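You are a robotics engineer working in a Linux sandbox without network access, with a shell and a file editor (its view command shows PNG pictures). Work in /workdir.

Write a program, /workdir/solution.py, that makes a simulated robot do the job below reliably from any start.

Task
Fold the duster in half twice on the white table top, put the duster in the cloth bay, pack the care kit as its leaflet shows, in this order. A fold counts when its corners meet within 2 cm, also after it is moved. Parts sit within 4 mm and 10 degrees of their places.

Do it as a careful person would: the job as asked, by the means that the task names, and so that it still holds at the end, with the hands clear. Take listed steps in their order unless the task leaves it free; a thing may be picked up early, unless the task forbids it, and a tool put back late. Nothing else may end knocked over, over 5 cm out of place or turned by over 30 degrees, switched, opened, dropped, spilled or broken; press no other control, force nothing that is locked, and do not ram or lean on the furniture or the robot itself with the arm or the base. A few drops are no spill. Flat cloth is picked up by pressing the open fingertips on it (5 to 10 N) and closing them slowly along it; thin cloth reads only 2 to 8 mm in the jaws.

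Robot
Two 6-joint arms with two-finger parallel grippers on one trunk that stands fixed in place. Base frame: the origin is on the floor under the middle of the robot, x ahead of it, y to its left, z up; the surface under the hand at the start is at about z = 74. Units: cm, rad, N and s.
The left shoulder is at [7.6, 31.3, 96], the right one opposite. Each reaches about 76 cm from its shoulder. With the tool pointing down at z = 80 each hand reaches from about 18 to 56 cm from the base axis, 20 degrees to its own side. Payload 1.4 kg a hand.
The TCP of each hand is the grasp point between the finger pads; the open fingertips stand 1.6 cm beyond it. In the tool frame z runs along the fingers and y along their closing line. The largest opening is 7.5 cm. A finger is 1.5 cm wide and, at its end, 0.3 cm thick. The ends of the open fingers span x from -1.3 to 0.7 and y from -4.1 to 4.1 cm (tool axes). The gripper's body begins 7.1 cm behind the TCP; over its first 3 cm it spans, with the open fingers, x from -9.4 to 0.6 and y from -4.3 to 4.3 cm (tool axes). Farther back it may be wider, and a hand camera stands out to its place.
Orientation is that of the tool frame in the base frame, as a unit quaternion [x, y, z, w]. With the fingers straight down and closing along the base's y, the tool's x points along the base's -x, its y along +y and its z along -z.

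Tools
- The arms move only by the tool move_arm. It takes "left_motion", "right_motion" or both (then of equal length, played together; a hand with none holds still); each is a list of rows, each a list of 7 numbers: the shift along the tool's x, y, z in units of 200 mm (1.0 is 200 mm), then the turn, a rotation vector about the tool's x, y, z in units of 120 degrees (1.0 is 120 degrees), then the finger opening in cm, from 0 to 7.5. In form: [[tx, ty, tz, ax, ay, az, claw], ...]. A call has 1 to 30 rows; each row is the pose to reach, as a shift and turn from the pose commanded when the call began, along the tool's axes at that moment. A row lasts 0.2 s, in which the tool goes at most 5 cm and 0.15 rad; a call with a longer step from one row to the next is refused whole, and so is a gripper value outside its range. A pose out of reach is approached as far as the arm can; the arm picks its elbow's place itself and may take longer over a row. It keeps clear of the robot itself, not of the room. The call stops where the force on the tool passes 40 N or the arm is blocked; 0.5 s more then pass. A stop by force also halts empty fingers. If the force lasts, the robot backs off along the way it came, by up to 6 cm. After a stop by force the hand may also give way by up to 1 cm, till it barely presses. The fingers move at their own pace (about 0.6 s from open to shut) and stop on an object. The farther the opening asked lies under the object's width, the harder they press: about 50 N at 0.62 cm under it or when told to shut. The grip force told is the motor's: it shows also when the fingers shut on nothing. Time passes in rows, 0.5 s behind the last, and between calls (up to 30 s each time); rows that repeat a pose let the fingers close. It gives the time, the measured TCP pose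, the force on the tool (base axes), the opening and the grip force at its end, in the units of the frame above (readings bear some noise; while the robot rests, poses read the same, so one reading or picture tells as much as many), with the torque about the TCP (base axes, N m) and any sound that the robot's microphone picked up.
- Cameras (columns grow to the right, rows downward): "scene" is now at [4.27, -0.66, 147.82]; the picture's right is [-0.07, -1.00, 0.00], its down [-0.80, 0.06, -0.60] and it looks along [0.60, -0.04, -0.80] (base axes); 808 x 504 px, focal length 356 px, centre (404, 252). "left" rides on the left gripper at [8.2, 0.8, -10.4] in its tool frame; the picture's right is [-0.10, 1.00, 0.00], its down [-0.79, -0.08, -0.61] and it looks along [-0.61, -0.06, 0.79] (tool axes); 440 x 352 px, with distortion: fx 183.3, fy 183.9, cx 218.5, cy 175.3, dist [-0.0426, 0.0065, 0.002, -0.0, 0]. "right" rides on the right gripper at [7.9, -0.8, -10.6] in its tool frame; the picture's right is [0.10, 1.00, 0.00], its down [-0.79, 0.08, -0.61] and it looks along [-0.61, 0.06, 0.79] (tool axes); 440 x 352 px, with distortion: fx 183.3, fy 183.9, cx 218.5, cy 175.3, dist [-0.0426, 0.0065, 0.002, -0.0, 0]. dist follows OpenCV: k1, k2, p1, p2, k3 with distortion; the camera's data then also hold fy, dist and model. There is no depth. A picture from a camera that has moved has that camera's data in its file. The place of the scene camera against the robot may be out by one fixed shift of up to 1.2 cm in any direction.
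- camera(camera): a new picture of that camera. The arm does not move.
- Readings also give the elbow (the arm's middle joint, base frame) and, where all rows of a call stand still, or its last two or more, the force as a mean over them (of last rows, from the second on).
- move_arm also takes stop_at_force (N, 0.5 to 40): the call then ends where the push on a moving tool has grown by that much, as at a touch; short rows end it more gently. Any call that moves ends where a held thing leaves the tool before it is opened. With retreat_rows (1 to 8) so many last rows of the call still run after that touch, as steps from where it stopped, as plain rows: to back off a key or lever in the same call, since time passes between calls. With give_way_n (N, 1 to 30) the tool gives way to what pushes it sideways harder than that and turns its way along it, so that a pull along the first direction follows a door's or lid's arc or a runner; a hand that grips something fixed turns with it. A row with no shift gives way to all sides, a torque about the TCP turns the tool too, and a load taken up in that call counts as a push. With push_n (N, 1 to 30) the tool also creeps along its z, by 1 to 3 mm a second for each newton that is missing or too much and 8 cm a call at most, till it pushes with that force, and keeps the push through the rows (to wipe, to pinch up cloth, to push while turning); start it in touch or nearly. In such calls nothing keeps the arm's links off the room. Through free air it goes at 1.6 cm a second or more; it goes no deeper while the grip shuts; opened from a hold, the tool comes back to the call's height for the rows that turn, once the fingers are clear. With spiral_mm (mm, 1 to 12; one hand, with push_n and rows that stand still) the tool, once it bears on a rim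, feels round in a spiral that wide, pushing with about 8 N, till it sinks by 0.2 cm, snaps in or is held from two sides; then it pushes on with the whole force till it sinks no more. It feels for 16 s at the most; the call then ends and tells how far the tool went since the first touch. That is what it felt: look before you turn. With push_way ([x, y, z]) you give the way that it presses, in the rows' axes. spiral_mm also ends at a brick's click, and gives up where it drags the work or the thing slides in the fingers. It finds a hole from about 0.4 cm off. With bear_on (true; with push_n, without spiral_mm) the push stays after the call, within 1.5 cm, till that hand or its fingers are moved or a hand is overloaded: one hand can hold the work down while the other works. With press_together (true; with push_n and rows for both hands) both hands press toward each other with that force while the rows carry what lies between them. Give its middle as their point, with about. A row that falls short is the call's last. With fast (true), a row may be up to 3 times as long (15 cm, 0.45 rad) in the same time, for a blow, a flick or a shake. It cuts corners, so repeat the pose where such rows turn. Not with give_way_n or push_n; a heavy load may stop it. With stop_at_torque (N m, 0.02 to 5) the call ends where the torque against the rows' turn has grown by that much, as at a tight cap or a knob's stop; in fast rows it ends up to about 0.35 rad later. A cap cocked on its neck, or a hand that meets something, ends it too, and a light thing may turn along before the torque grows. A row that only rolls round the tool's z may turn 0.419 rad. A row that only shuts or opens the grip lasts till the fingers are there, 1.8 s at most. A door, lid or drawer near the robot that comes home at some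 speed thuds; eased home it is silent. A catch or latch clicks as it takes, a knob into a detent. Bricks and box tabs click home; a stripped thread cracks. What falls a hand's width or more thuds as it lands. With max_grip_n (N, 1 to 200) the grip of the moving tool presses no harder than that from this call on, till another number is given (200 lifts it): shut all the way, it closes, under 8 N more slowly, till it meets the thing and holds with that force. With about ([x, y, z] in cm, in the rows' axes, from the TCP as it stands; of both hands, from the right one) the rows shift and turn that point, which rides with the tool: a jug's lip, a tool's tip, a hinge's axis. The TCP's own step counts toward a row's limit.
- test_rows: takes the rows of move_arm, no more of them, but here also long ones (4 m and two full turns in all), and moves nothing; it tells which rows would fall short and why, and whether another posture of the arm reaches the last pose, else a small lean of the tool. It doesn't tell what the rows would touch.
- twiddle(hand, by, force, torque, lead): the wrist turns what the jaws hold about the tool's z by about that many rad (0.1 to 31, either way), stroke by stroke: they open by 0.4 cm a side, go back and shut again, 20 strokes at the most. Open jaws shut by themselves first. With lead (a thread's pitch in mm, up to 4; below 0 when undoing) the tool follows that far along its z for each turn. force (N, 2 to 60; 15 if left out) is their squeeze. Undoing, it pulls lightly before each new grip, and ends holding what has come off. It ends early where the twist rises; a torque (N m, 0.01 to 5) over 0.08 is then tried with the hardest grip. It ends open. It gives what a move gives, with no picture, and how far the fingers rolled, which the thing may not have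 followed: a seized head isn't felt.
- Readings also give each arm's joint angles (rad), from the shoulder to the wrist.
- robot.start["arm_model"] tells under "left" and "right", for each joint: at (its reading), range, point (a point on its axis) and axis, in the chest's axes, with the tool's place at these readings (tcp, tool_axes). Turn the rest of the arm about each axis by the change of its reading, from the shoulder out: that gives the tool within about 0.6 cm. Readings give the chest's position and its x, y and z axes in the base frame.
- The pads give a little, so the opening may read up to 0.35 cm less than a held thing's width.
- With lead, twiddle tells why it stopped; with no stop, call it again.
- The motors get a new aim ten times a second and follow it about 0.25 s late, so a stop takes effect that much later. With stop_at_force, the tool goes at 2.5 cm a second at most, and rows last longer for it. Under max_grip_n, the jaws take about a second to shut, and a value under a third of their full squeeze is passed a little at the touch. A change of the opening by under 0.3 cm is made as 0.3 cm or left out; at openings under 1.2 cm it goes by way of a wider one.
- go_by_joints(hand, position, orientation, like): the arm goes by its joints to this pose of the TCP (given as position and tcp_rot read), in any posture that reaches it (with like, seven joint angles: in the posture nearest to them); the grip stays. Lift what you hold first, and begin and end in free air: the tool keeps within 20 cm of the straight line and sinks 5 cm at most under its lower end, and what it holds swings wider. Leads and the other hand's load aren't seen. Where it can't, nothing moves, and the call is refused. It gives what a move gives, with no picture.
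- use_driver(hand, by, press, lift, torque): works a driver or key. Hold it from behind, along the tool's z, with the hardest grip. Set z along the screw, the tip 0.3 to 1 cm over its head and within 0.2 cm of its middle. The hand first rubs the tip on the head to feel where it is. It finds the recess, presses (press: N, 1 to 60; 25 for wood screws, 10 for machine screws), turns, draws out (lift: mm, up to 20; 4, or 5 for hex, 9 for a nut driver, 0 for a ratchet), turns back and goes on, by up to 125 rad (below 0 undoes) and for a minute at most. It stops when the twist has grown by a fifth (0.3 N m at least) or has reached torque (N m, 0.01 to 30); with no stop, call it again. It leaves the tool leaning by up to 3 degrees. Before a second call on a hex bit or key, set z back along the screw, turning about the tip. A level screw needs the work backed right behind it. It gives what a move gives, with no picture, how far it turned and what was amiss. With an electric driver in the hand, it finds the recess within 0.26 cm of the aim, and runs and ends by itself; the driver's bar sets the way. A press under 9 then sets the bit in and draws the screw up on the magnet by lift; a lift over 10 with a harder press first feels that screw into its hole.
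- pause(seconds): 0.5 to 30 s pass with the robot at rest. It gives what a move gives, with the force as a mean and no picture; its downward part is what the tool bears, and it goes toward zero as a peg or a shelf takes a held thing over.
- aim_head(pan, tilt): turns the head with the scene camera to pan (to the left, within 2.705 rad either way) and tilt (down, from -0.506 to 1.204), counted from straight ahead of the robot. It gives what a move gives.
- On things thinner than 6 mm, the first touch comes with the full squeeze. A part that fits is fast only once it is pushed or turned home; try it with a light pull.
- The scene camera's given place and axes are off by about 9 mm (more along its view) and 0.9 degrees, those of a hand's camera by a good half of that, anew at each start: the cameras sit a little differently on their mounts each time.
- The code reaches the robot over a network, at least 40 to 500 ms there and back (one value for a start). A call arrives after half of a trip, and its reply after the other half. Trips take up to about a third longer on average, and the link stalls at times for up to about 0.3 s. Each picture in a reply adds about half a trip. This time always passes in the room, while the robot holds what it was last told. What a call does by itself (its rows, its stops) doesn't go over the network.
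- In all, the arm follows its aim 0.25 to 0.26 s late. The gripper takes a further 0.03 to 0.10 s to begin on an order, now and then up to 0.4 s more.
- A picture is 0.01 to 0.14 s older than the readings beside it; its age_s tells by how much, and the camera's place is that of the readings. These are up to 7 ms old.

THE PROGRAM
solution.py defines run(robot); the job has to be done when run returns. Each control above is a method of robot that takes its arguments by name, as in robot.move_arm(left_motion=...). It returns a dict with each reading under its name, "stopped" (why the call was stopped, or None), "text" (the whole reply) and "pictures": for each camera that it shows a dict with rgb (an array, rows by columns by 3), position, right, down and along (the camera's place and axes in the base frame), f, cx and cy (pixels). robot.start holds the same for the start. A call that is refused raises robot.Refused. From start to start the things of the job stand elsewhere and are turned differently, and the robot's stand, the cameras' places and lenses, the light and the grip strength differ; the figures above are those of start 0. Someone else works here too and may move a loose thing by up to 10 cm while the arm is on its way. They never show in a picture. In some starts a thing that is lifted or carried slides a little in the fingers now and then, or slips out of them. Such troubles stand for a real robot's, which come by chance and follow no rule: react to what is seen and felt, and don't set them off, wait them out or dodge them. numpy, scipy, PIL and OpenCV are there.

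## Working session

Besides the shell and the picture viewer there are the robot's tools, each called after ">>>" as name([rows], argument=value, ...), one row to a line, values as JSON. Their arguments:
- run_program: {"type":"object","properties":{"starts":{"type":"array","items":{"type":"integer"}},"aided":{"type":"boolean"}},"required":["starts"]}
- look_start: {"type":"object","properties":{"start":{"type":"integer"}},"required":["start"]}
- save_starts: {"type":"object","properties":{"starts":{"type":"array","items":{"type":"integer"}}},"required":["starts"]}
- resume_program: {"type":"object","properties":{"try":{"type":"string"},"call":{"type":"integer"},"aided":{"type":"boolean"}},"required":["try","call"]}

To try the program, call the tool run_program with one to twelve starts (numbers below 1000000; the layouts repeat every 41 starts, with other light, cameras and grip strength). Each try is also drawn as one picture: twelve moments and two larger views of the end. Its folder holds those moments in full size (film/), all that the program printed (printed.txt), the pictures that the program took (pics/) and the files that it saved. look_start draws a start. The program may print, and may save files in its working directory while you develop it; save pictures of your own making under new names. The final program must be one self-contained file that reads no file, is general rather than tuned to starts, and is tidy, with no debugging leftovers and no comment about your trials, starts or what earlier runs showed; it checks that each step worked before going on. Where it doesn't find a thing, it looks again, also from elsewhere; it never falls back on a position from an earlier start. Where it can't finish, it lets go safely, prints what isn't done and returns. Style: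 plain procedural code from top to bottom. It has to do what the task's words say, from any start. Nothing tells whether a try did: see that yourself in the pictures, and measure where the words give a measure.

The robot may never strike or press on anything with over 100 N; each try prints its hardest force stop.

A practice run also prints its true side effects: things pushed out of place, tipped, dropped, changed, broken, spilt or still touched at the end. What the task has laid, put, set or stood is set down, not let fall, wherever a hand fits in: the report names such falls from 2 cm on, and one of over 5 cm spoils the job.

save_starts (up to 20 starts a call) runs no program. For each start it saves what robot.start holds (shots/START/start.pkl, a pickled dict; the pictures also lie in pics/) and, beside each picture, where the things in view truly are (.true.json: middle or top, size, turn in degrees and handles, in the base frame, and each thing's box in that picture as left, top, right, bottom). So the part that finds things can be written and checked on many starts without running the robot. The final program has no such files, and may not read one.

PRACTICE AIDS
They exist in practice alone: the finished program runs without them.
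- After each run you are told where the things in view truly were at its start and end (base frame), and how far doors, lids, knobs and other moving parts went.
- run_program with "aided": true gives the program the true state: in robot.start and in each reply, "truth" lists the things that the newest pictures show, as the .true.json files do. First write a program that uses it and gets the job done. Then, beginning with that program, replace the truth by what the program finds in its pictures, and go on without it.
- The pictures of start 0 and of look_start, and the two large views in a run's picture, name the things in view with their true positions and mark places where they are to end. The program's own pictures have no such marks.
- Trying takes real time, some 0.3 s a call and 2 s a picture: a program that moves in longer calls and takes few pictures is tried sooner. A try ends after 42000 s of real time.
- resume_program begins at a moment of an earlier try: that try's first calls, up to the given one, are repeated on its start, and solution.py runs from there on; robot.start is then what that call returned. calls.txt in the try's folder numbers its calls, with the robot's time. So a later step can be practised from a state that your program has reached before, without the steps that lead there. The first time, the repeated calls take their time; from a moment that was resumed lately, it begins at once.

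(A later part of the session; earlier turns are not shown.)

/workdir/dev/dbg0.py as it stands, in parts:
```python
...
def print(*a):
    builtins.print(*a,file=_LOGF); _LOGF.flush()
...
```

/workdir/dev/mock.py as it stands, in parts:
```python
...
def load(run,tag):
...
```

```bash
cd /workdir/runs && for s in 9 22; do echo "=== $s"; cat 165_start$s/printed.txt | tail -30 | cut -c1-250; grep -nE "shift|insert|Not done|zone left|look |search|PLAY|moved|in pocket|gripped" 165_start$s/log.txt | cut -c1-220 | head -120; done
```

```text
=== 9
6:  45.8 search pot 9 0.78 [49.2 20.3 76.9] [48.6, 19.8, 76.9]
7:  45.8 search tin 9 0.84 [62.5 27.9 76.3] [61.8, 27.5, 76.3]
8:  45.8 search bottle 9 0.71 [61.5 15.6 79.6] [61.0, 15.2, 79.6]
9:  45.8 search cork 9 0.84 [43.6  5.6 77.7] [43.2, 5.3, 77.7]
10:  45.8 search black 9 0.82 [33.9 22.5 77. ] [33.5, 22.1, 77.0]
11:  45.8 search brown 9 0.80 [39.3 16.5 77. ] [38.8, 16.2, 77.0]
12:  45.8 search yellow 9 0.75 [37.4  0.1 77. ] [37.0, -0.3, 77.0]
13:  45.8 search white 9 0.57 [54.7  7.8 77. ] [54.3, 7.5, 77.0]
15:  45.8 shift caddy 0 0
16:  45.8 shift left bottle pitch 30 cost 0.76 [61.52 15.62 79.6 ] [35.19 35.79 79.6 ]
17:  65.2 look bottle 0.79 [ 0.22 -0.05  0.  ] [61.0, 15.2, 79.6]
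18:  69.2 look bottle 0.58 [ 0.24 -0.1  -0.  ] [61.0, 15.2, 79.6]
19:  73.5 gripped left p [61.28 15.64 79.99] aim [61.35 15.48 79.8 ] F [1.4, -0.3, 1.9] T [0.09, 0.1, -0.04] gap 4.1 50.7 None
23:  86.0 shift left black pitch 0 cost 0.75 [33.94 22.52 77.  ] [29.19 27.79 77.  ]
24:  90.3 look black 0.75 [-0.   -0.01 -0.  ] [33.5, 22.1, 77.0]
25:  92.8 look black 0.74 [-0.13  0.08 -0.  ] [33.5, 22.1, 77.0]
26:  96.3 gripped left p [33.49 22.63 79.62] aim [33.52 22.62 79.7 ] F [0.2, -1.3, 0.5] T [0.01, -0.01, -0.03] gap 1.82 51.4 None
30: 107.7 shift left brown pitch 0 cost 0.80 [39.25 16.54 77.  ] [43.19 31.79 77.  ]
31: 112.0 look brown 0.80 [-0.02  0.03 -0.  ] [38.8, 16.2, 77.0]
32: 114.4 look brown 0.79 [ 0.    0.12 -0.  ] [38.8, 16.2, 77.0]
33: 118.8 gripped left p [38.95 16.68 79.8 ] aim [39.07 16.79 79.86] F [-1.3, 0.2, -0.3] T [-0.01, 0.01, -0.01] gap 1.84 51.1 None
37: 128.9 shift left yellow pitch 0 cost 1.07 [37.37  0.07 77.  ] [37.19 27.79 77.  ]
38: 135.7 look yellow 0.81 [-0.02 -0.02 -0.  ] [37.0, -0.3, 77.0]
39: 138.1 look yellow 0.77 [ 0.03  0.08 -0.  ] [37.0, -0.3, 77.0]
40: 140.6 gripped left p [37.2   0.27 79.57] aim [37.2   0.32 79.43] F [0.7, -1.8, 1.4] T [-0.01, 0.03, -0.02] gap 1.82 51.4 None
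44: 152.3 shift left pot pitch 0 cost 1.14 [49.22 20.25 76.9 ] [51.19 35.79 76.9 ]
45: 157.3 look pot 0.72 [-0.08  0.07  0.  ] [48.6, 19.8, 76.9]
46: 160.6 look pot 0.70 [0.05 0.1  0.  ] [48.6, 19.8, 76.9]
47: 164.7 gripped left p [49.1  20.43 79.29] aim [49.03 20.6  79.2 ] F [-1.4, 0.2, -0.1] T [-0.02, -0.04, -0.02] gap 3.1 51.7 None
51: 175.3 shift left cork pitch 20 cost 3.07 [43.64  5.63 77.75] [59.19 35.79 77.75]
52: 181.7 look cork 0.83 [ 0.03 -0.01 -0.  ] [43.2, 5.3, 77.7]
53: 184.3 look cork 0.78 [ 0.19 -0.17  0.  ] [43.2, 5.3, 77.7]
54: 188.8 gripped left p [43.68  5.88 79.91] aim [43.67  5.86 79.84] F [1.2, 0.6, -0.2] T [-0.02, 0.02, -0.03] gap 5.62 51.0 None
58: 201.6 shift left white pitch 20 cost 2.00 [54.72  7.81 77.  ] [27.19 33.79 77.  ]
59: 208.6 look white 0.48 [ 0.13 -0.31  0.  ] [54.3, 7.5, 77.0]
60: 211.9 look white 0.69 [ 0.17 -0.1   0.  ] [54.3, 7.5, 77.0]
61: 216.3 gripped left p [54.9   7.86 79.93] aim [54.84  7.85 79.83] F [-1.1, 0.7, 0.5] T [0.02, 0.01, 0.01] gap 1.82 51.2 None
65: 233.0 zone left with []
73: 250.9    PLAY stopped in row 9 (right hand): the held thing left the tool; the commanded pose is now the measured one []
104: 396.6    PLAY stopped in row 8 (left hand): the held thing left the tool; the commanded pose is now the measured one []
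136: 537.7    PLAY stopped in row 9 (left hand): the held thing left the tool; the commanded pose is now the measured one []
154: 587.6    PLAY stopped in row 12 (right hand): the held thing left the tool; the commanded pose is now the measured one []
280: 946.5    PLAY stopped in row 9 (left hand): the held thing left the tool; the commanded pose is now the measured one []
281: 948.8    PLAY stopped in row 6 (left hand): the held thing left the tool; the commanded pose is now the measured one []
305:1045.3    PLAY stopped in row 12 (right hand): the held thing left the tool; the commanded pose is now the measured one []
332:1144.1 Not done: folding the duster and putting it in the cloth bay (time).
333:1145.8 shift left pot pitch 20 cost 2.23 [51.32 35.84 76.9 ] [ 27.19 -20.21  76.9 ]
334:1150.0 look pot 0.72 [ 0.17 -0.01 -0.  ] [50.8, 35.3, 76.9]
335:1152.6 look pot 0.73 [0.01 0.02 0.  ] [50.8, 35.3, 76.9]
336:1154.9 gripped left p [50.92 35.63 78.81] aim [50.79 35.27 78.5 ] F [1.6, 0.5, 1.4] T [0.0, 0.06, -0.02] gap 3.1 51.1 None
340:1171.8 insert pot pitch 0 cost 0.51 [ 27.37 -20.06  76.9 ] -45.0 0.0
341:1179.2 look pot 0.74 [-0.2  0.2 -0. ] [26.8, -20.2, 76.9]
342:1182.5 look pot 0.74 [ 0.    0.04 -0.  ] [26.8, -20.2, 76.9]
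343:1184.8 gripped right p [ 26.85 -19.99  79.08] aim [ 26.62 -19.88  78.86] F [-0.7, -0.7, 1.4] T [-0.01, -0.01, -0.03] gap 3.1 51.3 None
356:1202.7 in pocket pot 0.76 at 0.00 low 0.76
357:1206.6 search tin 1 0.67 [62.2 27.9 76.3] 0.53 [61.8 27.7 76.9] [61.8, 27.5, 76.3]
358:1215.5 search tin 3 0.74 [62.3 27.9 76.3] 0.55 [62.  27.7 76.9] [61.8, 27.5, 76.3]
359:1220.4 search tin 1 0.68 [62.2 27.9 76.3] 0.57 [61.7 27.6 76.9] [61.8, 27.5, 76.3]
360:1229.9 search tin 3 0.74 [62.2 27.9 76.3] 0.56 [62.  27.7 76.9] [61.8, 27.5, 76.3]
361:1234.7 search tin 1 0.67 [62.2 27.9 76.3] 0.60 [61.8 27.7 76.9] [61.8, 27.5, 76.3]
362:1244.4 search tin 3 0.74 [62.2 27.9 76.3] 0.56 [62.  27.8 76.9] [61.8, 27.5, 76.3]
363:1249.1 search tin 1 0.67 [62.2 27.9 76.3] 0.66 [61.8 27.7 76.9] [61.8, 27.5, 76.3]
364:1258.7 search tin 3 0.72 [62.2 27.9 76.3] 0.56 [62.  27.8 76.9] [61.8, 27.5, 76.3]
365:1263.5 search tin 1 0.69 [62.2 27.9 76.3] 0.52 [61.8 27.7 76.9] [61.8, 27.5, 76.3]
366:1273.2 search tin 3 0.74 [62.2 27.9 76.3] 0.56 [62.  27.7 76.9] [61.8, 27.5, 76.3]
367:1278.0 search tin 1 0.67 [62.2 27.9 76.3] 0.62 [62.  27.8 76.9] [61.8, 27.5, 76.3]
368:1287.6 search tin 3 0.75 [62.2 27.9 76.3] 0.55 [62.1 27.8 76.9] [61.8, 27.5, 76.3]
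369:1292.4 search tin 1 0.64 [62.2 27.9 76.3] 0.53 [61.8 27.7 76.9] [61.8, 27.5, 76.3]
370:1302.1 search tin 3 0.74 [62.2 27.9 76.3] 0.54 [61.9 27.7 76.9] [61.8, 27.5, 76.3]
371:1306.9 search tin 1 0.67 [62.2 27.9 76.3] 0.58 [61.8 27.7 76.9] [61.8, 27.5, 76.3]
372:1316.5 search tin 3 0.75 [62.2 27.9 76.3] 0.56 [62.  27.7 76.9] [61.8, 27.5, 76.3]
373:1321.2 search tin 1 0.68 [62.2 27.9 76.3] 0.56 [61.8 27.7 76.9] [61.8, 27.5, 76.3]
374:1330.8 search tin 3 0.75 [62.2 27.9 76.3] 0.57 [62.  27.8 76.9] [61.8, 27.5, 76.3]
375:1335.6 search tin 1 0.70 [62.2 27.9 76.3] 0.62 [61.9 27.8 76.9] [61.8, 27.5, 76.3]
376:1345.2 search tin 3 0.77 [62.3 27.9 76.3] 0.56 [62.1 27.8 76.9] [61.8, 27.5, 76.3]
377:1345.2 Not done: packing the part 'tin' (the part 'tin' is not in its pocket).
378:1351.3 shift right bottle pitch 58 cost 2.67 [34.78 35.63 79.6 ] [ 45.19 -26.21  79.6 ]
379:1360.1 look bottle 0.58 [-0.77  0.43 -0.  ] [33.8, 34.9, 79.6]
380:1364.1 look bottle 0.38 [ 0.01 -0.55 -0.  ] [33.8, 34.9, 79.6]
381:1368.6 gripped right p [33.28 33.51 79.26] aim [33.27 33.78 80.02] F [0.5, 0.8, 0.5] T [0.0, 0.03, -0.01] gap 4.05 50.4 None
385:1383.6 insert bottle pitch 0 cost 0.02 [ 44.29 -26.21  79.6 ] -30.0 0.0
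386:1388.1 look bottle 0.73 [-0.88 -0.01 -0.  ] [43.0, -26.6, 79.6]
387:1391.9 look bottle 0.73 [ 0.18  0.07 -0.  ] [43.0, -26.6, 79.6]
388:1396.4 gripped right p [ 43.44 -26.21  80.22] aim [ 43.29 -26.04  80.17] F [-0.6, -1.1, 1.4] T [0.01, 0.01, -0.02] gap 4.1 50.9 None
399:1411.2 in pocket bottle 0.68 at 0.00 low 0.68
400:1414.6 search cork 1 0.80 [59.2 35.6 77.7] 0.51 [61.3 36.8 75.3] 0.23 [ 49.6 -41.   76.3] [58.6, 35.1, 77.7]
401:1422.8 search cork 3 0.81 [59.1 35.6 77.8] 0.43 [60.6 37.4 76.8] [58.6, 35.1, 77.7]
402:1427.0 search cork 1 0.80 [59.2 35.6 77.7] 0.50 [61.3 36.7 75.3] 0.23 [ 37.7 -41.   76.3] [58.6, 35.1, 77.7]
403:1435.8 search cork 3 0.82 [59.1 35.6 77.8] 0.44 [60.5 37.2 76.9] [58.6, 35.1, 77.7]
404:1440.0 search cork 1 0.80 [59.1 35.6 77.7] 0.50 [60.6 37.3 76.8] 0.23 [ 39.  -40.9  76.3] [58.6, 35.1, 77.7]
405:1448.7 search cork 3 0.81 [59.1 35.5 77.8] 0.45 [60.6 37.3 76.8] [58.6, 35.1, 77.7]
406:1452.7 search cork 1 0.80 [59.2 35.6 77.7] 0.50 [61.2 36.6 75.3] 0.24 [ 52.  -40.9  76.2] [58.6, 35.1, 77.7]
407:1461.3 search cork 3 0.82 [59.1 35.6 77.8] 0.43 [60.6 36.7 76.9] [58.6, 35.1, 77.7]
408:1465.3 search cork 1 0.80 [59.2 35.6 77.7] 0.50 [61.2 36.8 75.3] 0.23 [ 49.6 -40.9  76.3] [58.6, 35.1, 77.7]
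409:1473.9 search cork 3 0.81 [59.1 35.6 77.8] 0.45 [60.6 37.3 76.9] [58.6, 35.1, 77.7]
410:1477.9 search cork 1 0.80 [59.2 35.6 77.7] 0.50 [61.3 36.7 75.3] 0.23 [ 39.  -40.8  76.3] [58.6, 35.1, 77.7]
411:1486.5 search cork 3 0.81 [59.1 35.5 77.8] 0.44 [60.6 37.3 76.9] [58.6, 35.1, 77.7]
412:1490.6 search cork 1 0.80 [59.2 35.6 77.7] 0.52 [60.6 37.3 76.8] 0.25 [ 52.1 -41.   76.3] [58.6, 35.1, 77.7]
413:1499.1 search cork 3 0.82 [59.1 35.6 77.8] 0.45 [60.5 37.2 76.9] [58.6, 35.1, 77.7]
414:1503.1 search cork 1 0.80 [59.2 35.6 77.7] 0.50 [61.4 36.8 75.3] 0.26 [ 51.9 -40.8  76.2] [58.6, 35.1, 77.7]
415:1511.8 search cork 3 0.81 [59.1 35.6 77.8] 0.43 [60.6 37.3 76.9] [58.6, 35.1, 77.7]
416:1515.7 search cork 1 0.80 [59.2 35.6 77.7] 0.52 [60.6 37.3 76.8] 0.23 [ 52.6 -41.8  76.3] [58.6, 35.1, 77.7]
417:1524.2 search cork 3 0.83 [59.1 35.6 77.8] 0.45 [60.5 37.2 76.9] [58.6, 35.1, 77.7]
418:1528.2 search cork 1 0.80 [59.2 35.6 77.7] 0.51 [61.2 36.7 75.3] 0.23 [ 51.8 -40.8  76.2] [58.6, 35.1, 77.7]
419:1536.8 search cork 3 0.81 [59.1 35.6 77.8] 0.45 [60.5 37.2 76.9] [58.6, 35.1, 77.7]
420:1536.8 Not done: packing the part 'cork' (the part 'cork' is not in its pocket).
421:1542.0 shift left black pitch 20 cost 2.72 [29.3 27.7 77. ] [ 29.19 -20.21  77.  ]
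422:1549.7 look black 0.78 [-0.01 -0.28 -0.  ] [28.9, 27.1, 77.0]
423:1552.9 look black 0.83 [ 0.04  0.25 -0.  ] [28.9, 27.1, 77.0]
424:1557.4 gripped left p [29.44 27.03 79.54] aim [29.55 27.09 79.58] F [0.0, -1.8, -0.3] T [0.03, 0.0, -0.01] gap 1.82 51.2 None
428:1578.0 insert black pitch 0 cost 0.22 [ 29.4  -20.44  77.  ] -90.0 0.0
429:1584.4 look black 0.80 [ 0.18  0.07 -0.  ] [29.1, -20.7, 77.0]
430:1586.8 look black 0.82 [ 0.04  0.01 -0.  ] [29.1, -20.7, 77.0]
431:1589.0 gripped right p [ 29.28 -20.51  79.65] aim [ 29.21 -20.59  79.48] F [0.3, -1.2, 1.8] T [0.02, -0.01, 0.01] gap 1.82 50.7 None
442:1607.1 in pocket black 0.75 at -0.15 low 0.75
443:1607.1 shift left brown pitch 20 cost 1.96 [43.29 31.8  77.  ] [ 27.19 -20.21  77.  ]
444:1611.3 look brown 0.81 [ 0.25  0.01 -0.  ] [42.9, 31.4, 77.0]
445:1613.7 look brown 0.83 [-0.21  0.06 -0.  ] [42.9, 31.4, 77.0]
446:1617.0 gripped left p [42.56 31.76 79.39] aim [42.72 31.84 79.54] F [0.1, -0.4, 0.8] T [-0.02, 0.03, 0.01] gap 1.82 51.2 None
450:1634.5 insert brown pitch 5 cost 0.51 [ 27.29 -20.35  77.  ] -90.0 0.0
=== 22
6:  50.2 search pot 9 0.71 [38.1  5.3 76.9] [37.7, 5.1, 76.9]
7:  50.2 search tin 9 0.83 [41.9 39.4 76.3] [41.5, 39.2, 76.3]
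8:  50.2 search bottle 9 0.66 [30.7 25.3 79.6] [30.3, 25.2, 79.6]
9:  50.2 search cork 9 0.78 [55.5 32.6 77.7] [55.1, 32.4, 77.7]
10:  50.2 search black 9 0.72 [49.3 20.7 77. ] [48.6, 20.5, 77.0]
11:  50.2 search brown 9 0.59 [35.4 37.8 77. ] [34.9, 37.5, 77.0]
12:  50.2 search yellow 9 0.75 [29.9 10.3 77. ] [29.5, 10.2, 77.0]
13:  50.2 search white 9 0.46 [62.5 18.  77. ] [62.1, 17.8, 77.0]
15:  50.2 shift caddy 0 0
16:  50.2 shift left bottle pitch 0 cost 0.47 [30.69 25.3  79.6 ] [27.98 43.81 79.6 ]
17:  67.4 look bottle 0.74 [-0.1   0.13 -0.  ] [30.3, 25.2, 79.6]
18:  70.6 look bottle 0.71 [-0.06  0.1  -0.  ] [30.3, 25.2, 79.6]
19:  75.4 gripped left p [30.01 25.64 80.09] aim [30.09 25.67 80.14] F [-1.4, -0.1, 1.2] T [0.06, -0.03, -0.02] gap 4.13 49.6 None
23:  88.4 shift left yellow pitch 0 cost 0.45 [29.92 10.32 77.  ] [27.98 33.81 77.  ]
24:  96.1 look yellow 0.76 [-0.17  0.14 -0.  ] [29.5, 10.2, 77.0]
25:  99.8 look yellow 0.74 [ 0.03 -0.07 -0.  ] [29.5, 10.2, 77.0]
26: 104.3 gripped left p [29.62 10.52 79.77] aim [29.61 10.44 79.64] F [-0.7, -0.3, 1.0] T [0.03, -0.01, -0.01] gap 1.82 49.4 None
30: 117.4 shift left pot pitch 0 cost 0.70 [38.08  5.29 76.9 ] [35.98 27.81 76.9 ]
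31: 123.7 look pot 0.64 [-0.16  0.11 -0.  ] [37.7, 5.1, 76.9]
32: 126.4 look pot 0.64 [-0.05  0.07 -0.  ] [37.7, 5.1, 76.9]
33: 128.7 gripped left p [37.59  5.65 79.01] aim [37.6   5.6  78.83] F [-0.3, 0.4, 0.7] T [-0.02, 0.02, -0.03] gap 3.07 50.2 None
37: 140.2 shift left black pitch 0 cost 0.91 [49.3  20.71 77.  ] [35.98 45.81 77.  ]
38: 144.7 look black 0.80 [-0.31  0.12 -0.  ] [48.6, 20.5, 77.0]
39: 148.4 look black 0.76 [-0.03 -0.05 -0.  ] [48.6, 20.5, 77.0]
40: 152.9 gripped left p [48.61 20.77 79.71] aim [48.69 20.54 79.7 ] F [-0.5, -0.7, 1.3] T [0.01, -0.01, 0.03] gap 1.82 49.9 None
44: 164.3 shift left white pitch 30 cost 1.63 [62.47 17.97 77.  ] [43.98 29.81 77.  ]
45: 170.3 look white 0.49 [-0.1   0.27  0.  ] [62.1, 17.8, 77.0]
46: 173.0 look white 0.66 [-0.15  0.28 -0.  ] [62.1, 17.8, 77.0]
47: 177.8 gripped left p [61.64 18.87 79.68] aim [61.7  18.86 79.75] F [-0.5, -0.6, 0.3] T [0.05, -0.01, 0.03] gap 1.82 50.1 None
51: 189.8 zone left with []
184: 634.6    PLAY None ['left hand out of reach, approached as far as the arm can: row 5 (row 5: the arm would meet the other arm; short by 1.2 cm and 0.07 rad)']
185: 635.8    PLAY None ['left hand out of reach, approached as far as the arm can: row 1 (row 1: the arm would meet the other arm; short by 0.7 cm and 0.052 rad)']
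325:1067.3 Not done: folding the duster and putting it in the cloth bay (time).
326:1069.2 shift left pot pitch 20 cost 1.92 [35.98 27.82 76.9 ] [ 27.98 -20.19  76.9 ]
327:1073.7 look pot 0.68 [ 0.16 -0.23 -0.  ] [35.8, 27.3, 76.9]
328:1077.4 look pot 0.72 [-0.15 -0.   -0.  ] [35.8, 27.3, 76.9]
329:1079.9 gripped left p [35.44 27.66 78.92] aim [35.35 27.61 78.8 ] F [0.5, -0.2, 1.0] T [-0.02, 0.08, 0.01] gap 3.07 50.3 None
333:1098.0 insert pot pitch 0 cost 0.50 [ 28.08 -20.07  76.9 ] -30.0 0.0
334:1106.0 look pot 0.75 [-0.16 -0.16 -0.  ] [27.8, -20.3, 76.9]
335:1109.8 look pot 0.75 [ 0.01 -0.01 -0.  ] [27.8, -20.3, 76.9]
336:1114.4 gripped right p [ 27.8  -20.41  79.24] aim [ 27.76 -20.24  79.15] F [-0.7, -0.5, -0.1] T [0.0, 0.06, 0.04] gap 3.07 50.4 None
349:1133.1 in pocket pot 0.79 at 0.15 low 0.79
350:1137.1 search tin 1 0.82 [41.7 39.1 76.3] 0.62 [41.3 38.8 76.9] [41.5, 39.2, 76.3]
351:1145.3 search tin 3 0.86 [42.  39.4 76.3] 0.52 [41.4 38.8 76.9] [41.5, 39.2, 76.3]
352:1149.5 search tin 1 0.82 [41.7 39.1 76.3] 0.62 [41.3 38.8 76.9] [41.5, 39.2, 76.3]
353:1158.7 search tin 3 0.86 [42.  39.4 76.3] 0.53 [41.5 39.  76.9] [41.5, 39.2, 76.3]
354:1162.9 search tin 1 0.82 [41.7 39.1 76.3] 0.62 [41.4 38.8 76.9] [41.5, 39.2, 76.3]
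355:1172.1 search tin 3 0.86 [42.  39.4 76.3] 0.52 [41.5 39.  76.9] [41.5, 39.2, 76.3]
356:1176.3 search tin 1 0.82 [41.7 39.1 76.3] 0.61 [41.3 38.8 76.9] [41.5, 39.2, 76.3]
357:1185.4 search tin 3 0.86 [42.  39.4 76.3] 0.50 [41.5 39.  76.9] [41.5, 39.2, 76.3]
358:1189.5 search tin 1 0.82 [41.7 39.1 76.3] 0.63 [41.4 38.8 76.9] [41.5, 39.2, 76.3]
359:1198.6 search tin 3 0.86 [42.  39.4 76.3] 0.51 [41.6 38.8 76.9] [41.5, 39.2, 76.3]
360:1202.8 search tin 1 0.82 [41.7 39.1 76.3] 0.62 [41.3 38.8 76.9] [41.5, 39.2, 76.3]
361:1211.8 search tin 3 0.85 [42.  39.4 76.3] 0.52 [41.6 39.1 76.9] [41.5, 39.2, 76.3]
362:1216.1 search tin 1 0.82 [41.7 39.1 76.3] 0.62 [41.3 38.8 76.9] [41.5, 39.2, 76.3]
363:1225.2 search tin 3 0.86 [41.9 39.4 76.3] 0.51 [41.6 39.1 76.9] [41.5, 39.2, 76.3]
364:1229.4 search tin 1 0.82 [41.7 39.1 76.3] 0.62 [41.3 38.8 76.9] [41.5, 39.2, 76.3]
365:1238.6 search tin 3 0.86 [42.  39.4 76.3] 0.52 [41.6 39.1 76.9] [41.5, 39.2, 76.3]
366:1242.8 search tin 1 0.82 [41.7 39.1 76.3] 0.62 [41.3 38.8 76.9] [41.5, 39.2, 76.3]
367:1251.9 search tin 3 0.86 [42.  39.4 76.3] 0.51 [41.6 39.1 76.9] [41.5, 39.2, 76.3]
368:1256.3 search tin 1 0.82 [41.7 39.1 76.3] 0.62 [41.3 38.8 76.9] [41.5, 39.2, 76.3]
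369:1265.5 search tin 3 0.86 [42.  39.4 76.3] 0.51 [41.5 39.  76.9] [41.5, 39.2, 76.3]
370:1265.5 Not done: packing the part 'tin' (the part 'tin' is not in its pocket).
371:1271.0 shift left bottle pitch 30 cost 2.50 [28.08 43.74 79.6 ] [ 27.98 -20.19  79.6 ]
372:1281.1 look bottle 0.73 [ 0.19  0.11 -0.  ] [27.9, 43.3, 79.6]
373:1284.5 look bottle 0.62 [-0.03  0.02  0.  ] [27.9, 43.3, 79.6]
374:1287.5 gripped left p [27.83 43.16 79.88] aim [27.87 43.17 79.56] F [0.8, 0.4, 1.2] T [-0.06, 0.03, -0.01] gap 4.13 49.9 None
378:1309.0 insert bottle pitch 0 cost 0.04 [ 28.43 -20.07  79.6 ] -15.0 0.0
379:1314.9 look bottle 0.74 [-0.14  0.32 -0.  ] [28.0, -19.9, 79.6]
380:1319.0 look bottle 0.73 [-0.03 -0.1  -0.  ] [28.0, -19.9, 79.6]
381:1321.6 gripped right p [ 27.94 -19.98  80.05] aim [ 27.89 -19.93  80.  ] F [-1.6, -0.5, -0.4] T [-0.01, 0.03, -0.03] gap 4.13 49.8 None
392:1338.5 in pocket bottle 0.77 at 0.15 low 0.77
393:1342.4 search cork 1 0.79 [55.3 32.4 77.7] 0.68 [56.1 32.8 76.9] 0.26 [ 43.1 -32.   76.3] [55.1, 32.4, 77.7]
394:1351.0 search cork 3 0.74 [55.6 32.6 77.7] 0.55 [56.3 33.  76.8] [55.1, 32.4, 77.7]
395:1355.3 search cork 1 0.78 [55.3 32.4 77.7] 0.68 [56.3 32.9 76.9] 0.28 [ 43.1 -32.   76.3] [55.1, 32.4, 77.7]
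396:1364.6 search cork 3 0.76 [55.6 32.6 77.7] 0.56 [56.4 33.  76.8] [55.1, 32.4, 77.7]
397:1369.0 search cork 1 0.78 [55.3 32.4 77.7] 0.68 [56.2 32.9 76.9] 0.27 [ 43.1 -32.   76.3] [55.1, 32.4, 77.7]
398:1378.4 search cork 3 0.76 [55.5 32.6 77.7] 0.56 [56.1 32.9 76.8] [55.1, 32.4, 77.7]
399:1383.0 search cork 1 0.79 [55.3 32.4 77.7] 0.67 [56.1 32.8 76.8] 0.27 [ 43.1 -32.   76.3] [55.1, 32.4, 77.7]
400:1392.5 search cork 3 0.76 [55.6 32.6 77.7] 0.56 [56.1 32.9 76.8] [55.1, 32.4, 77.7]
401:1397.0 search cork 1 0.78 [55.3 32.4 77.7] 0.68 [56.3 32.9 76.9] 0.27 [ 43.2 -32.   76.3] [55.1, 32.4, 77.7]
402:1406.3 search cork 3 0.75 [55.6 32.7 77.7] 0.56 [56.2 32.9 76.8] [55.1, 32.4, 77.7]
403:1410.7 search cork 1 0.79 [55.3 32.4 77.7] 0.68 [56.2 32.8 76.8] 0.27 [ 43.2 -32.   76.3] [55.1, 32.4, 77.7]
404:1419.9 search cork 3 0.76 [55.6 32.6 77.7] 0.56 [56.2 32.9 76.8] [55.1, 32.4, 77.7]
405:1424.2 search cork 1 0.79 [55.3 32.4 77.7] 0.68 [56.3 32.9 76.9] 0.26 [ 43.2 -32.1  76.3] [55.1, 32.4, 77.7]
406:1433.6 search cork 3 0.77 [55.6 32.6 77.7] 0.57 [56.3 33.  76.8] [55.1, 32.4, 77.7]
407:1438.0 search cork 1 0.78 [55.3 32.4 77.7] 0.68 [56.3 32.9 76.9] 0.27 [ 43.1 -32.1  76.3] [55.1, 32.4, 77.7]
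408:1447.3 search cork 3 0.78 [55.6 32.6 77.7] 0.57 [56.4 33.  76.8] [55.1, 32.4, 77.7]
409:1451.6 search cork 1 0.79 [55.3 32.4 77.7] 0.68 [56.1 32.8 76.8] 0.28 [ 43.2 -32.1  76.3] [55.1, 32.4, 77.7]
410:1460.9 search cork 3 0.76 [55.6 32.6 77.7] 0.56 [56.1 32.9 76.8] [55.1, 32.4, 77.7]
411:1465.2 search cork 1 0.78 [55.3 32.4 77.7] 0.68 [56.3 32.9 76.9] 0.27 [ 43.2 -32.   76.3] [55.1, 32.4, 77.7]
412:1474.3 search cork 3 0.76 [55.6 32.7 77.7] 0.55 [56.4 33.1 76.8] [55.1, 32.4, 77.7]
413:1474.3 Not done: packing the part 'cork' (the part 'cork' is not in its pocket).
414:1480.0 shift left black pitch 20 cost 1.73 [36.   45.84 77.  ] [ 27.98 -20.19  77.  ]
415:1483.7 look black 0.80 [ 0.19  0.05 -0.  ] [35.7, 45.4, 77.0]
416:1487.4 look black 0.72 [-0.27 -0.28 -0.  ] [35.7, 45.4, 77.0]
417:1491.8 gripped left p [35.12 45.26 79.45] aim [35.65 45.32 79.76] F [0.1, -0.1, 0.6] T [0.01, 0.0, 0.01] gap 1.82 50.5 None
421:1510.3 insert black pitch 0 cost 0.25 [ 27.89 -20.29  77.  ] -0.0 0.0
422:1517.6 look black 0.75 [ 0.07 -0.16 -0.  ] [27.7, -20.6, 77.0]
423:1521.5 look black 0.79 [ 0.03 -0.05 -0.  ] [27.7, -20.6, 77.0]
424:1526.0 gripped right p [ 27.85 -20.6   79.66] aim [ 27.58 -20.86  79.69] F [0.2, 0.0, 0.0] T [0.01, 0.0, 0.01] gap 1.82 49.9 None
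435:1543.1 in pocket black 0.64 at 0.30 low 0.64
436:1543.1 shift left brown pitch 20 cost 1.96 [35.39 37.76 77.  ] [ 27.98 -20.19  77.  ]
437:1547.7 look brown 0.69 [ 0.01  0.01 -0.  ] [34.9, 37.5, 77.0]
438:1550.4 look brown 0.73 [-0.1  0.1 -0. ] [34.9, 37.5, 77.0]
439:1554.9 gripped left p [35.1  37.41 79.63] aim [35.3  37.33 79.67] F [-0.3, 0.3, -0.4] T [0.01, -0.02, 0.0] gap 1.82 50.0 None
443:1574.0 insert brown pitch 0 cost 0.59 [ 27.96 -20.22  77.  ] -0.0 0.0
444:1580.6 look brown 0.80 [-0.13  0.05 -0.  ] [27.5, -20.3, 77.0]
445:1584.4 look brown 0.81 [ 0.04 -0.05 -0.  ] [27.5, -20.3, 77.0]
446:1588.9 gripped right p [ 27.7 -20.3  79.6] aim [ 27.42 -20.46  79.68] F [0.4, 0.0, -0.2] T [0.03, 0.01, -0.02] gap 1.82 49.8 None
457:1606.9 in pocket brown 0.64 at 0.30 low 0.64
458:1606.9 shift left yellow pitch 20 cost 2.23 [28.   33.71 77.  ] [ 27.98 -20.19  77.  ]
459:1616.2 look yellow 0.73 [ 0.09 -0.24 -0.  ] [27.7, 33.3, 77.0]
460:1619.9 look yellow 0.77 [-0.02 -0.12 -0.  ] [27.7, 33.3, 77.0]
461:1624.2 gripped left p [28.1  32.79 79.51] aim [28.41 32.7  79.68] F [-0.8, -0.1, 0.6] T [0.02, 0.01, 0.0] gap 1.82 49.8 None
465:1647.2 insert yellow pitch -15 cost 1.02 [ 27.84 -20.2   77.  ] -90.0 0.0
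466:1655.4 look yellow 0.75 [-0.21 -0.25 -0.  ] [27.5, -20.5, 77.0]
467:1659.2 look yellow 0.78 [ 0.06 -0.04 -0.  ] [27.5, -20.5, 77.0]
468:1663.5 gripped right p [ 27.65 -20.5   79.65] aim [ 27.34 -20.69  79.71] F [-0.2, 0.4, 0.2] T [-0.04, 0.0, -0.02] gap 1.82 49.9 None
481:1685.9 in pocket yellow 0.74 at -0.15 low 0.74
```

```bash
cd /workdir/runs && for s in 19 27; do echo "=== $s"; grep -nE "shift|insert|Not done|zone left|PLAY|moved|in pocket|look .* (0\.[0-2]|None)" 165_start$s/log.txt | cut -c1-200 | head -70; done
```

```text
=== 19
15:  38.9 shift caddy 0 0
16:  38.9 shift left bottle pitch 0 cost 1.15 [28.09  8.09 79.6 ] [51.6  38.72 79.6 ]
17:  55.3 look bottle 0.69 [-0.21  0.14  0.  ] [29.2, 7.9, 79.6]
18:  58.4 look bottle 0.73 [-0.09  0.07 -0.  ] [29.2, 7.9, 79.6]
23:  72.3 shift left black pitch 0 cost 0.83 [37.96 10.55 77.  ] [27.6  28.72 77.  ]
25:  78.4 look black 0.80 [ 0.01  0.02 -0.  ] [39.0, 10.3, 77.0]
30:  92.3 shift left white pitch 0 cost 0.88 [45.41 18.29 77.  ] [35.6  26.72 77.  ]
32:  98.9 look white 0.66 [-0.01  0.16  0.  ] [46.5, 17.9, 77.0]
37: 110.2 shift left brown pitch 30 cost 1.77 [58.93  8.   77.  ] [49.6  26.72 77.  ]
38: 115.7 look brown 0.71 [-0.63  0.21 -0.  ] [60.0, 7.6, 77.0]
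44: 132.0 shift left pot pitch 30 cost 2.12 [62.92 17.59 76.9 ] [27.6  40.72 76.9 ]
45: 137.1 look pot 0.67 [-0.53  0.07 -0.  ] [64.1, 17.1, 76.9]
51: 156.1 zone left with []
81: 283.6    PLAY stopped in row 25 (left hand): the arm was blocked (arm near the other arm); the commanded pose is now the measured one []
82: 298.9    PLAY None ['right hand out of reach, approached as far as the arm can: row 24 (row 24: the arm would meet the other arm; short by 2.9 cm and 0.017 rad)']
360:1052.0 Not done: folding the duster and putting it in the cloth bay (time).
361:1053.3 shift left pot pitch 20 cost 2.20 [28.12 41.09 76.9 ] [ 27.6  -21.28  76.9 ]
368:1083.9 insert pot pitch 0 cost 0.50 [ 28.17 -21.18  76.9 ] -45.0 0.0
384:1108.9 in pocket pot 0.75 at 0.00 low 0.75
385:1108.9 shift right tin pitch 58 cost 4.08 [33.92 36.67 76.3 ] [ 35.6  -25.28  76.3 ]
392:1137.5 insert tin pitch 0 cost 0.93 [ 35.56 -25.27  76.3 ] -30.0 0.0
394:1144.7 look tin 0.61 [-0.32  0.16  0.  ] [35.1, -23.9, 76.3]
410:1162.9 in pocket tin 0.73 at 0.15 low 0.73
411:1162.9 shift left bottle pitch 20 cost 2.24 [51.56 38.99 79.6 ] [ 27.6  -21.28  79.6 ]
418:1189.5 insert bottle pitch 0 cost 0.11 [ 28.01 -21.09  79.6 ] -45.0 0.0
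420:1197.4 look bottle 0.56 [-0.03  0.07 -0.  ] [29.0, -21.3, 79.6]
434:1215.5 in pocket bottle 0.64 at 0.15 low 0.64
455:1322.9 Not done: packing the part 'cork' (the part 'cork' is not in its pocket).
456:1327.6 shift left black pitch 20 cost 2.33 [27.81 28.74 77.  ] [ 27.6  -21.28  77.  ]
457:1336.7 look black 0.84 [ 0.2   0.56 -0.  ] [29.1, 28.3, 77.0]
463:1357.9 insert black pitch 0 cost 0.22 [ 27.88 -21.61  77.  ] -90.0 0.0
481:1384.6 in pocket black 0.73 at 0.30 low 0.73
482:1384.6 shift left brown pitch 20 cost 1.83 [49.69 26.66 77.  ] [ 27.6  -21.28  77.  ]
489:1410.0 insert brown pitch 5 cost 0.53 [ 27.92 -21.59  77.  ] -90.0 0.0
490:1416.2 look brown 0.73 [ 0.17 -0.17 -0.  ] [29.2, -22.0, 77.0]
503:1435.0 in pocket brown 0.70 at 0.75 low 0.63
504:1435.0 insert brown pitch 5 cost 0.70 [ 22.09 -49.86  78.15] -90.0 0.0
505:1438.2 look brown 0.63 [ 0.15 -1.6   0.  ] [23.3, -50.0, 77.4]
506:1440.9 look brown 0.52 [-0.11  0.05  0.  ] [23.3, -50.0, 77.4]
571:1508.0 insert brown pitch 5 cost 0.54 [ 27.65 -25.22  77.  ] -90.0 0.0
573:1516.2 look brown 0.72 [ 0.05  0.05 -0.  ] [27.3, -25.4, 77.0]
599:1546.6 in pocket brown 0.67 at 0.90 low 0.57
600:1546.6 insert brown pitch 5 cost 0.70 [ 22.09 -49.86  78.3 ] -90.0 0.0
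601:1549.6 look brown 0.57 [ 0.19 -0.08  0.  ] [23.4, -50.0, 77.4]
602:1551.5 look brown 0.52 [-0.01  0.09 -0.  ] [23.4, -50.0, 77.4]
616:1565.5 in pocket brown 0.60 at 1.20 low 0.41
617:1565.5 insert brown pitch 5 cost 0.70 [ 22.09 -49.86  78.6 ] -90.0 0.0
618:1568.5 look brown 0.58 [ 0.26 -1.37 -0.  ] [23.4, -50.0, 77.4]
619:1571.2 look brown 0.53 [0.13 0.02 0.  ] [23.4, -50.0, 77.4]
655:1604.2 in pocket brown 0.43 at 0.15 low 0.43
676:1712.9 Not done: packing the part 'yellow' (the part 'yellow' is not in its pocket).
677:1717.5 shift left white pitch 30 cost 1.87 [35.76 26.7  77.  ] [ 27.6  -21.28  77.  ]
679:1724.5 look white 0.78 [ 0.13  0.17 -0.  ] [36.9, 25.8, 77.0]
684:1742.8 insert white pitch 0 cost 1.11 [ 27.69 -21.68  77.  ] -90.0 0.0
686:1750.9 look white 0.57 [ 0.19 -0.07 -0.  ] [28.8, -22.3, 77.0]
751:1827.7 insert white pitch 0 cost 1.12 [ 27.68 -25.13  77.  ] -90.0 0.0
812:1909.1 insert white pitch 0 cost 1.12 [ 27.68 -25.1   77.  ] -90.0 0.0
813:1914.4 look white 0.67 [ 0.25  0.35 -0.  ] [29.1, -24.9, 77.0]
877:1992.2 insert white pitch 0 cost 1.12 [ 27.75 -25.19  77.  ] -90.0 0.0
878:1997.6 look white 0.69 [ 0.25  0.37 -0.  ] [29.1, -25.0, 77.0]
941:2062.7 in pocket white 0.67 at -0.30 low 0.67
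962:2165.9 Not done: packing the part 'cork' (the part 'cork' is not in its pocket).
983:2273.6 Not done: packing the part 'yellow' (the part 'yellow' is not in its pocket).
=== 27
15:  38.1 shift caddy 0 0
16:  38.1 shift left cork pitch 0 cost 0.71 [47.53 16.61 77.75] [45.35 34.1  77.75]
17:  52.2 look cork 0.74 [ 0.01  0.13 -0.  ] [46.6, 16.9, 77.7]
18:  55.0 look cork 0.74 [-0.02  0.18 -0.  ] [46.6, 16.9, 77.7]
23:  68.3 shift left black pitch 10 cost 0.84 [55.79 24.31 77.  ] [33.35 48.1  77.  ]
24:  72.6 look black 0.80 [ 0.03 -0.   -0.  ] [54.6, 24.5, 77.0]
25:  74.5 look black 0.83 [-0.01  0.01 -0.  ] [54.6, 24.5, 77.0]
30:  86.2 shift left white pitch 20 cost 1.58 [61.36 21.46 77.  ] [33.35 28.1  77.  ]
31:  90.6 look white 0.70 [ 0.03 -0.06 -0.  ] [60.2, 21.7, 77.0]
32:  92.4 look white 0.73 [ 0.01 -0.05 -0.  ] [60.2, 21.7, 77.0]
37: 106.4 zone left with []
43: 119.8    PLAY stopped in row 7 (left hand): the held thing left the tool; the commanded pose is now the measured one []
44: 122.5    PLAY stopped in row 5 (left hand): the held thing left the tool; the commanded pose is now the measured one []
123: 367.6    PLAY stopped in row 3 (left hand): the held thing left the tool; the commanded pose is now the measured one []
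309: 816.7    PLAY stopped in row 14 (left hand): the force on the tool passed its limit at 40 N (the readings are from after the stop); the commanded pose is now the measured one []
349: 959.9 Not done: folding the duster and putting it in the cloth bay (time).
350: 961.1 shift left pot pitch 0 cost 0.96 [42.82 45.63 76.9 ] [33.35 -5.9  76.9 ]
351: 964.4 look pot 0.70 [-0.07  0.06 -0.  ] [41.9, 45.9, 76.9]
352: 966.3 look pot 0.71 [ 0.04 -0.05 -0.  ] [41.9, 45.9, 76.9]
357: 982.1 insert pot pitch 0 cost 0.51 [33.58 -5.92 76.9 ] -15.0 0.0
359: 990.2 look pot 0.69 [-0.03  0.04 -0.  ] [32.6, -5.8, 76.9]
371:1006.0 in pocket pot 0.78 at 0.15 low 0.78
392:1137.8 Not done: packing the part 'tin' (the part 'tin' is not in its pocket).
393:1143.4 shift left bottle pitch 0 cost 1.16 [34.4  36.51 79.6 ] [33.35 -5.9  79.6 ]
395:1149.2 look bottle 0.74 [ 0.02  0.02 -0.  ] [33.4, 36.7, 79.6]
400:1165.7 insert bottle pitch 0 cost 0.05 [33.66 -6.02 79.6 ] -0.0 0.0
402:1173.2 look bottle 0.75 [ 0.03 -0.11 -0.  ] [32.6, -5.9, 79.6]
414:1189.2 in pocket bottle 0.71 at 0.15 low 0.71
435:1297.1 Not done: packing the part 'cork' (the part 'cork' is not in its pocket).
436:1301.7 shift left black pitch 0 cost 0.78 [33.39 48.17 77.  ] [33.35 -5.9  77.  ]
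438:1306.5 look black 0.81 [-0.04  0.02 -0.  ] [32.3, 48.2, 77.0]
443:1322.9 insert black pitch 0 cost 0.21 [33.62 -6.01 77.  ] -0.0 0.0
445:1330.0 look black 0.76 [ 0.05 -0.02 -0.  ] [32.6, -5.8, 77.0]
459:1347.0 in pocket black 0.60 at 0.30 low 0.60
460:1347.0 shift left brown pitch 10 cost 0.92 [51.79 46.73 77.  ] [33.35 -7.9  77.  ]
461:1350.5 look brown 0.77 [ 0.05  0.26 -0.  ] [50.7, 47.1, 77.0]
462:1352.4 look brown 0.82 [-0.07  0.11 -0.  ] [50.7, 47.1, 77.0]
467:1370.2 insert brown pitch 0 cost 0.54 [33.64 -7.93 77.  ] -0.0 0.0
469:1376.5 look brown 0.79 [ 0.13 -0.04  0.  ] [32.6, -7.8, 77.0]
481:1391.4 in pocket brown 0.64 at -0.30 low 0.64
482:1391.4 shift left yellow pitch 48 cost 1.56 [72.43 33.11 77.  ] [33.35 -7.9  77.  ]
484:1398.7 look yellow 0.74 [ 0.03 -0.15  0.  ] [71.2, 33.4, 77.0]
489:1414.6 insert yellow pitch 20 cost 0.71 [33.65 -7.87 77.  ] -0.0 0.0
490:1418.1 look yellow 0.75 [-0.18  0.2  -0.  ] [32.5, -7.4, 77.0]
503:1436.0 in pocket yellow 0.63 at 0.15 low 0.63
504:1436.0 shift left white pitch 0 cost 0.78 [33.47 28.14 77.  ] [33.35 -5.9  77.  ]
505:1439.6 look white 0.64 [-0.54  0.08 -0.  ] [32.2, 28.4, 77.0]
506:1442.3 look white 0.70 [ 0.12  0.04 -0.  ] [32.2, 28.4, 77.0]
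511:1458.5 insert white pitch 15 cost 0.79 [33.6  -5.96 77.  ] -0.0 0.0
516:1467.8    PLAY stopped in row 7 (right hand): the held thing left the tool; the commanded pose is now the measured one []
531:1642.0 Not done: packing the part 'white' (the part 'white' is not to be found).
552:1773.3 Not done: packing the part 'tin' (the part 'tin' is not in its pocket).
573:1880.3 Not done: packing the part 'cork' (the part 'cork' is not in its pocket).
588:2019.4 Not done: packing the part 'white' (the part 'white' is not to be found).
```

```bash
cd /workdir/dev && cat mock.py t14.py; grep -l "plan_move" *.py | head -20; ls ../shots/9; python3 -c "
import json;d=json.load(open('../shots/9/pics/000_scene.true.json'));print(json.dumps(d)[:1800])"
```

```text
"""Ideal arms without cloth, to run code paths offline. usage: from mock import *; M=load(run,tag)"""
import os,pickle,glob,importlib.util,numpy as np,math,sys
from scipy.spatial.transform import Rotation
def load(run,tag):
    os.makedirs('/tmp/mock',exist_ok=True); os.chdir('/tmp/mock')
    spec=importlib.util.spec_from_file_location('sol','/workdir/solution.py'); M=importlib.util.module_from_spec(spec); spec.loader.exec_module(M)
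    import builtins; M.print=builtins.print
    S=M.S; S.update(pickle.load(open(f'/workdir/runs/{run}/state_{tag}.pkl','rb')))
    class Robot:
        class Refused(Exception): pass
        def __init__(s): s.pose=dict(S['sent']); s.gap={h:7.5 for h in M.SIDE}; s.t=0; s.low=9
        def reply(s,text=''):
            r={'time':s.t,'stopped':None,'text':text}
            for h,(p,R) in s.pose.items():
                r.update({h+'_position':p,h+'_tcp_rot':Rotation.from_matrix(R).as_quat(),h+'_finger_gap':max(s.gap[h],0.2),h+'_ft_force':[0,0,7.],h+'_wrist_torque':[0,0,0.],h+'_gripper_force':0})
            return r
        def move_arm(s,**k):
            for h in M.SIDE:
                rows=k.get(h+'_motion')
                if not rows: continue
                assert len(rows)<=30
                p0=s.pose[h]; last=p0
                for i,r in enumerate(rows):
                    p=M.chain(p0,(np.array(r[:3])*20,M.rot(np.array(r[3:6])*math.radians(120))))
                    assert M.norm(p[0]-last[0])<=(15 if k.get('fast') else 5) and M.norm(M.rotvec(last[1].T@p[1]))<=0.15,(h,i,M.norm(p[0]-last[0]),M.norm(M.rotvec(last[1].T@p[1])))
                    q=M.joints_for(h,*p); m=np.minimum(q-M.LOW,M.HIGH-q)
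                    if m.min()<0: print('LIMIT',h,p[0].round(1),m.round(2),[f.name for f in __import__('traceback').extract_stack()][-6:-2])
                    last=p
                s.pose[h]=last; s.gap[h]=rows[-1][6]; n=len(rows)
            s.t+=0.2*n+0.8
            return s.reply()
        def test_rows(s,**k): return s.reply()
        def pause(s,seconds): return s.reply()
    S['robot']=Robot(); M.note(S['robot'].reply())
    V={h:pickle.load(open(glob.glob(f'/workdir/runs/081_start19/v*_one{h}.pkl')[0],'rb'))['view'] for h in M.SIDE}
    def picture(name):
        if name=='scene': return dict(V['left'],name='scene')
        return dict(V[name],pose=M.chain(S['pose'][name],S['fix'][name]['mount']),tool=S['pose'][name],gap=M.gap(name))
    M.picture=picture
    M.corner_in=lambda view,corner,reach,z=0:dict(corner,blunt=False,fit=.8)
    return M
def outline_of(M,middle,angle,length,width):
    c=np.array([[1,1],[-1,1],[-1,-1],[1,-1],[1,1]])*[length/2,width/2]@M.rot([0,0,angle])[:2,:2].T+middle
    return np.vstack([np.linspace(a,b,round(M.norm(b-a)/0.25),endpoint=False) for a,b in zip(c,c[1:])])
from mock import *
M=load('128_start14','half'); S=M.S; M.print=lambda *a:None
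M.layers_meet=lambda c,*a:M.corner_views(c) and True; M.top=lambda *a,**k:None; M.mark=lambda t:None
S.update({'dice': np.random.default_rng(0), 'askew': False, 'folds': 0, 'chance': 0.0, 'last step': '', 'trailing': S['zone']})
z=S['zone']; M.tr=lambda:([[0,0,74],[1,0,74],[0,1,74],[0,0,74.2]],1,1)
def step(*a):
    M.withdraw(); t=S['robot'].t; r=M.work_on_duster(outline_of(M,*a),0); print(a[1:],r,S['last step'],S['folds'],round(S['robot'].t-t))
M.see_cloth=lambda tag='':outline_of(M,z+[12,0],1.4,30,10)
step(z+[14,0],1.5,20,10)
step(z+[18,0],0.8,22,22)
step(z+[12,0],1.57,29,20)
step(z+[16,0],1.57,29,28.8)
step(np.array([36,0.5]),1.57,29,14.5)
step(z+[21,1],0,29,14.5)
step(np.array([36,0.5]),0,14.6,14.5)
step(M.placed(np.array([M.BAY_X,0,0]),S['caddy'])[:2],0,14.6,14.5)
S['folds']=1; S['askew']=True
step(np.array([36,0.5]),1.57,29,14.5)
d_parts.py
pics
start.pkl
{"time_s": 0.0, "things": [{"name": "duster", "centre": [46.4, -18.3, 76.2], "corners": [[56.5, -13.0, 75.6], [54.7, -7.0, 74.1], [39.1, -16.8, 77.1], [44.7, -27.9, 74.1]], "top_z": 79.9, "own_corners": [[41.6, -18.1, 74.1], [44.7, -27.9, 74.1], [39.1, -16.8, 77.1], [54.7, -7.0, 74.1]], "lies_open": 0.21, "box": [423, 198, 514, 260]}, {"name": "white table top", "top": [51.0, -17.0, 74.0], "size": [118.0, 68.0], "yaw": -90.0}, {"name": "cloth bay", "top": [44.5, -49.5, 74.4], "size": [20.8, 20.8], "yaw": -90.0}, {"name": "worktop oil bottle", "centre": [61.0, 15.2, 79.6], "size": [4.4, 4.4, 11.2], "yaw": 125.0, "tilt": 0, "foot_top_z": [74.0, 85.2], "box": [319, 161, 343, 202]}, {"name": "green beeswax tin", "centre": [61.8, 27.5, 76.3], "size": [5.9, 5.9, 4.6], "yaw": -39.0, "tilt": 0, "foot_top_z": [74.0, 78.6], "box": [269, 175, 298, 204]}, {"name": "touch up pot", "centre": [48.6, 19.8, 76.9], "size": [3.2, 3.2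, 5.8], "yaw": 40.0, "tilt": 0, "foot_top_z": [74.0, 79.8], "box": [300, 219, 319, 243]}, {"name": "cork block", "centre": [43.2, 5.3, 77.7], "size": [5.7, 2.7, 7.5], "yaw": 29.0, "tilt": 0, "foot_top_z": [74.0, 81.5], "box": [359, 226, 385, 266]}, {"name": "brown filler stick", "centre": [38.8, 16.2, 77.0], "size": [1.9, 1.9, 6.0], "yaw": -14.0, "tilt": 0, "foot_top_z": [74.0, 80.0], "box": [314, 257, 331, 278]}, {"name": "white filler stick", "centre": [54.3, 7.5, 77.0], "size": [1.9, 1.9, 6.0], "yaw": 112.0, "tilt": 0, "foot_top_z": [74.0, 80.0], "box": [357, 197, 369, 220]}, {"name": "black filler stick", "centre": [33.5, 22.1, 77.0], "size": [1.9, 1.9, 6.0], "yaw": -97.0, "tilt": 0, "foot_top_z": [74.0, 80.0], "box": [283, 282, 302, 301]}, {"name": "yellow filler stick", "centre": [37.0, -0.3, 77.0], "size": [1.9, 1.9, 6.0], "yaw": 32.0, "tilt": 0, "foot_
```

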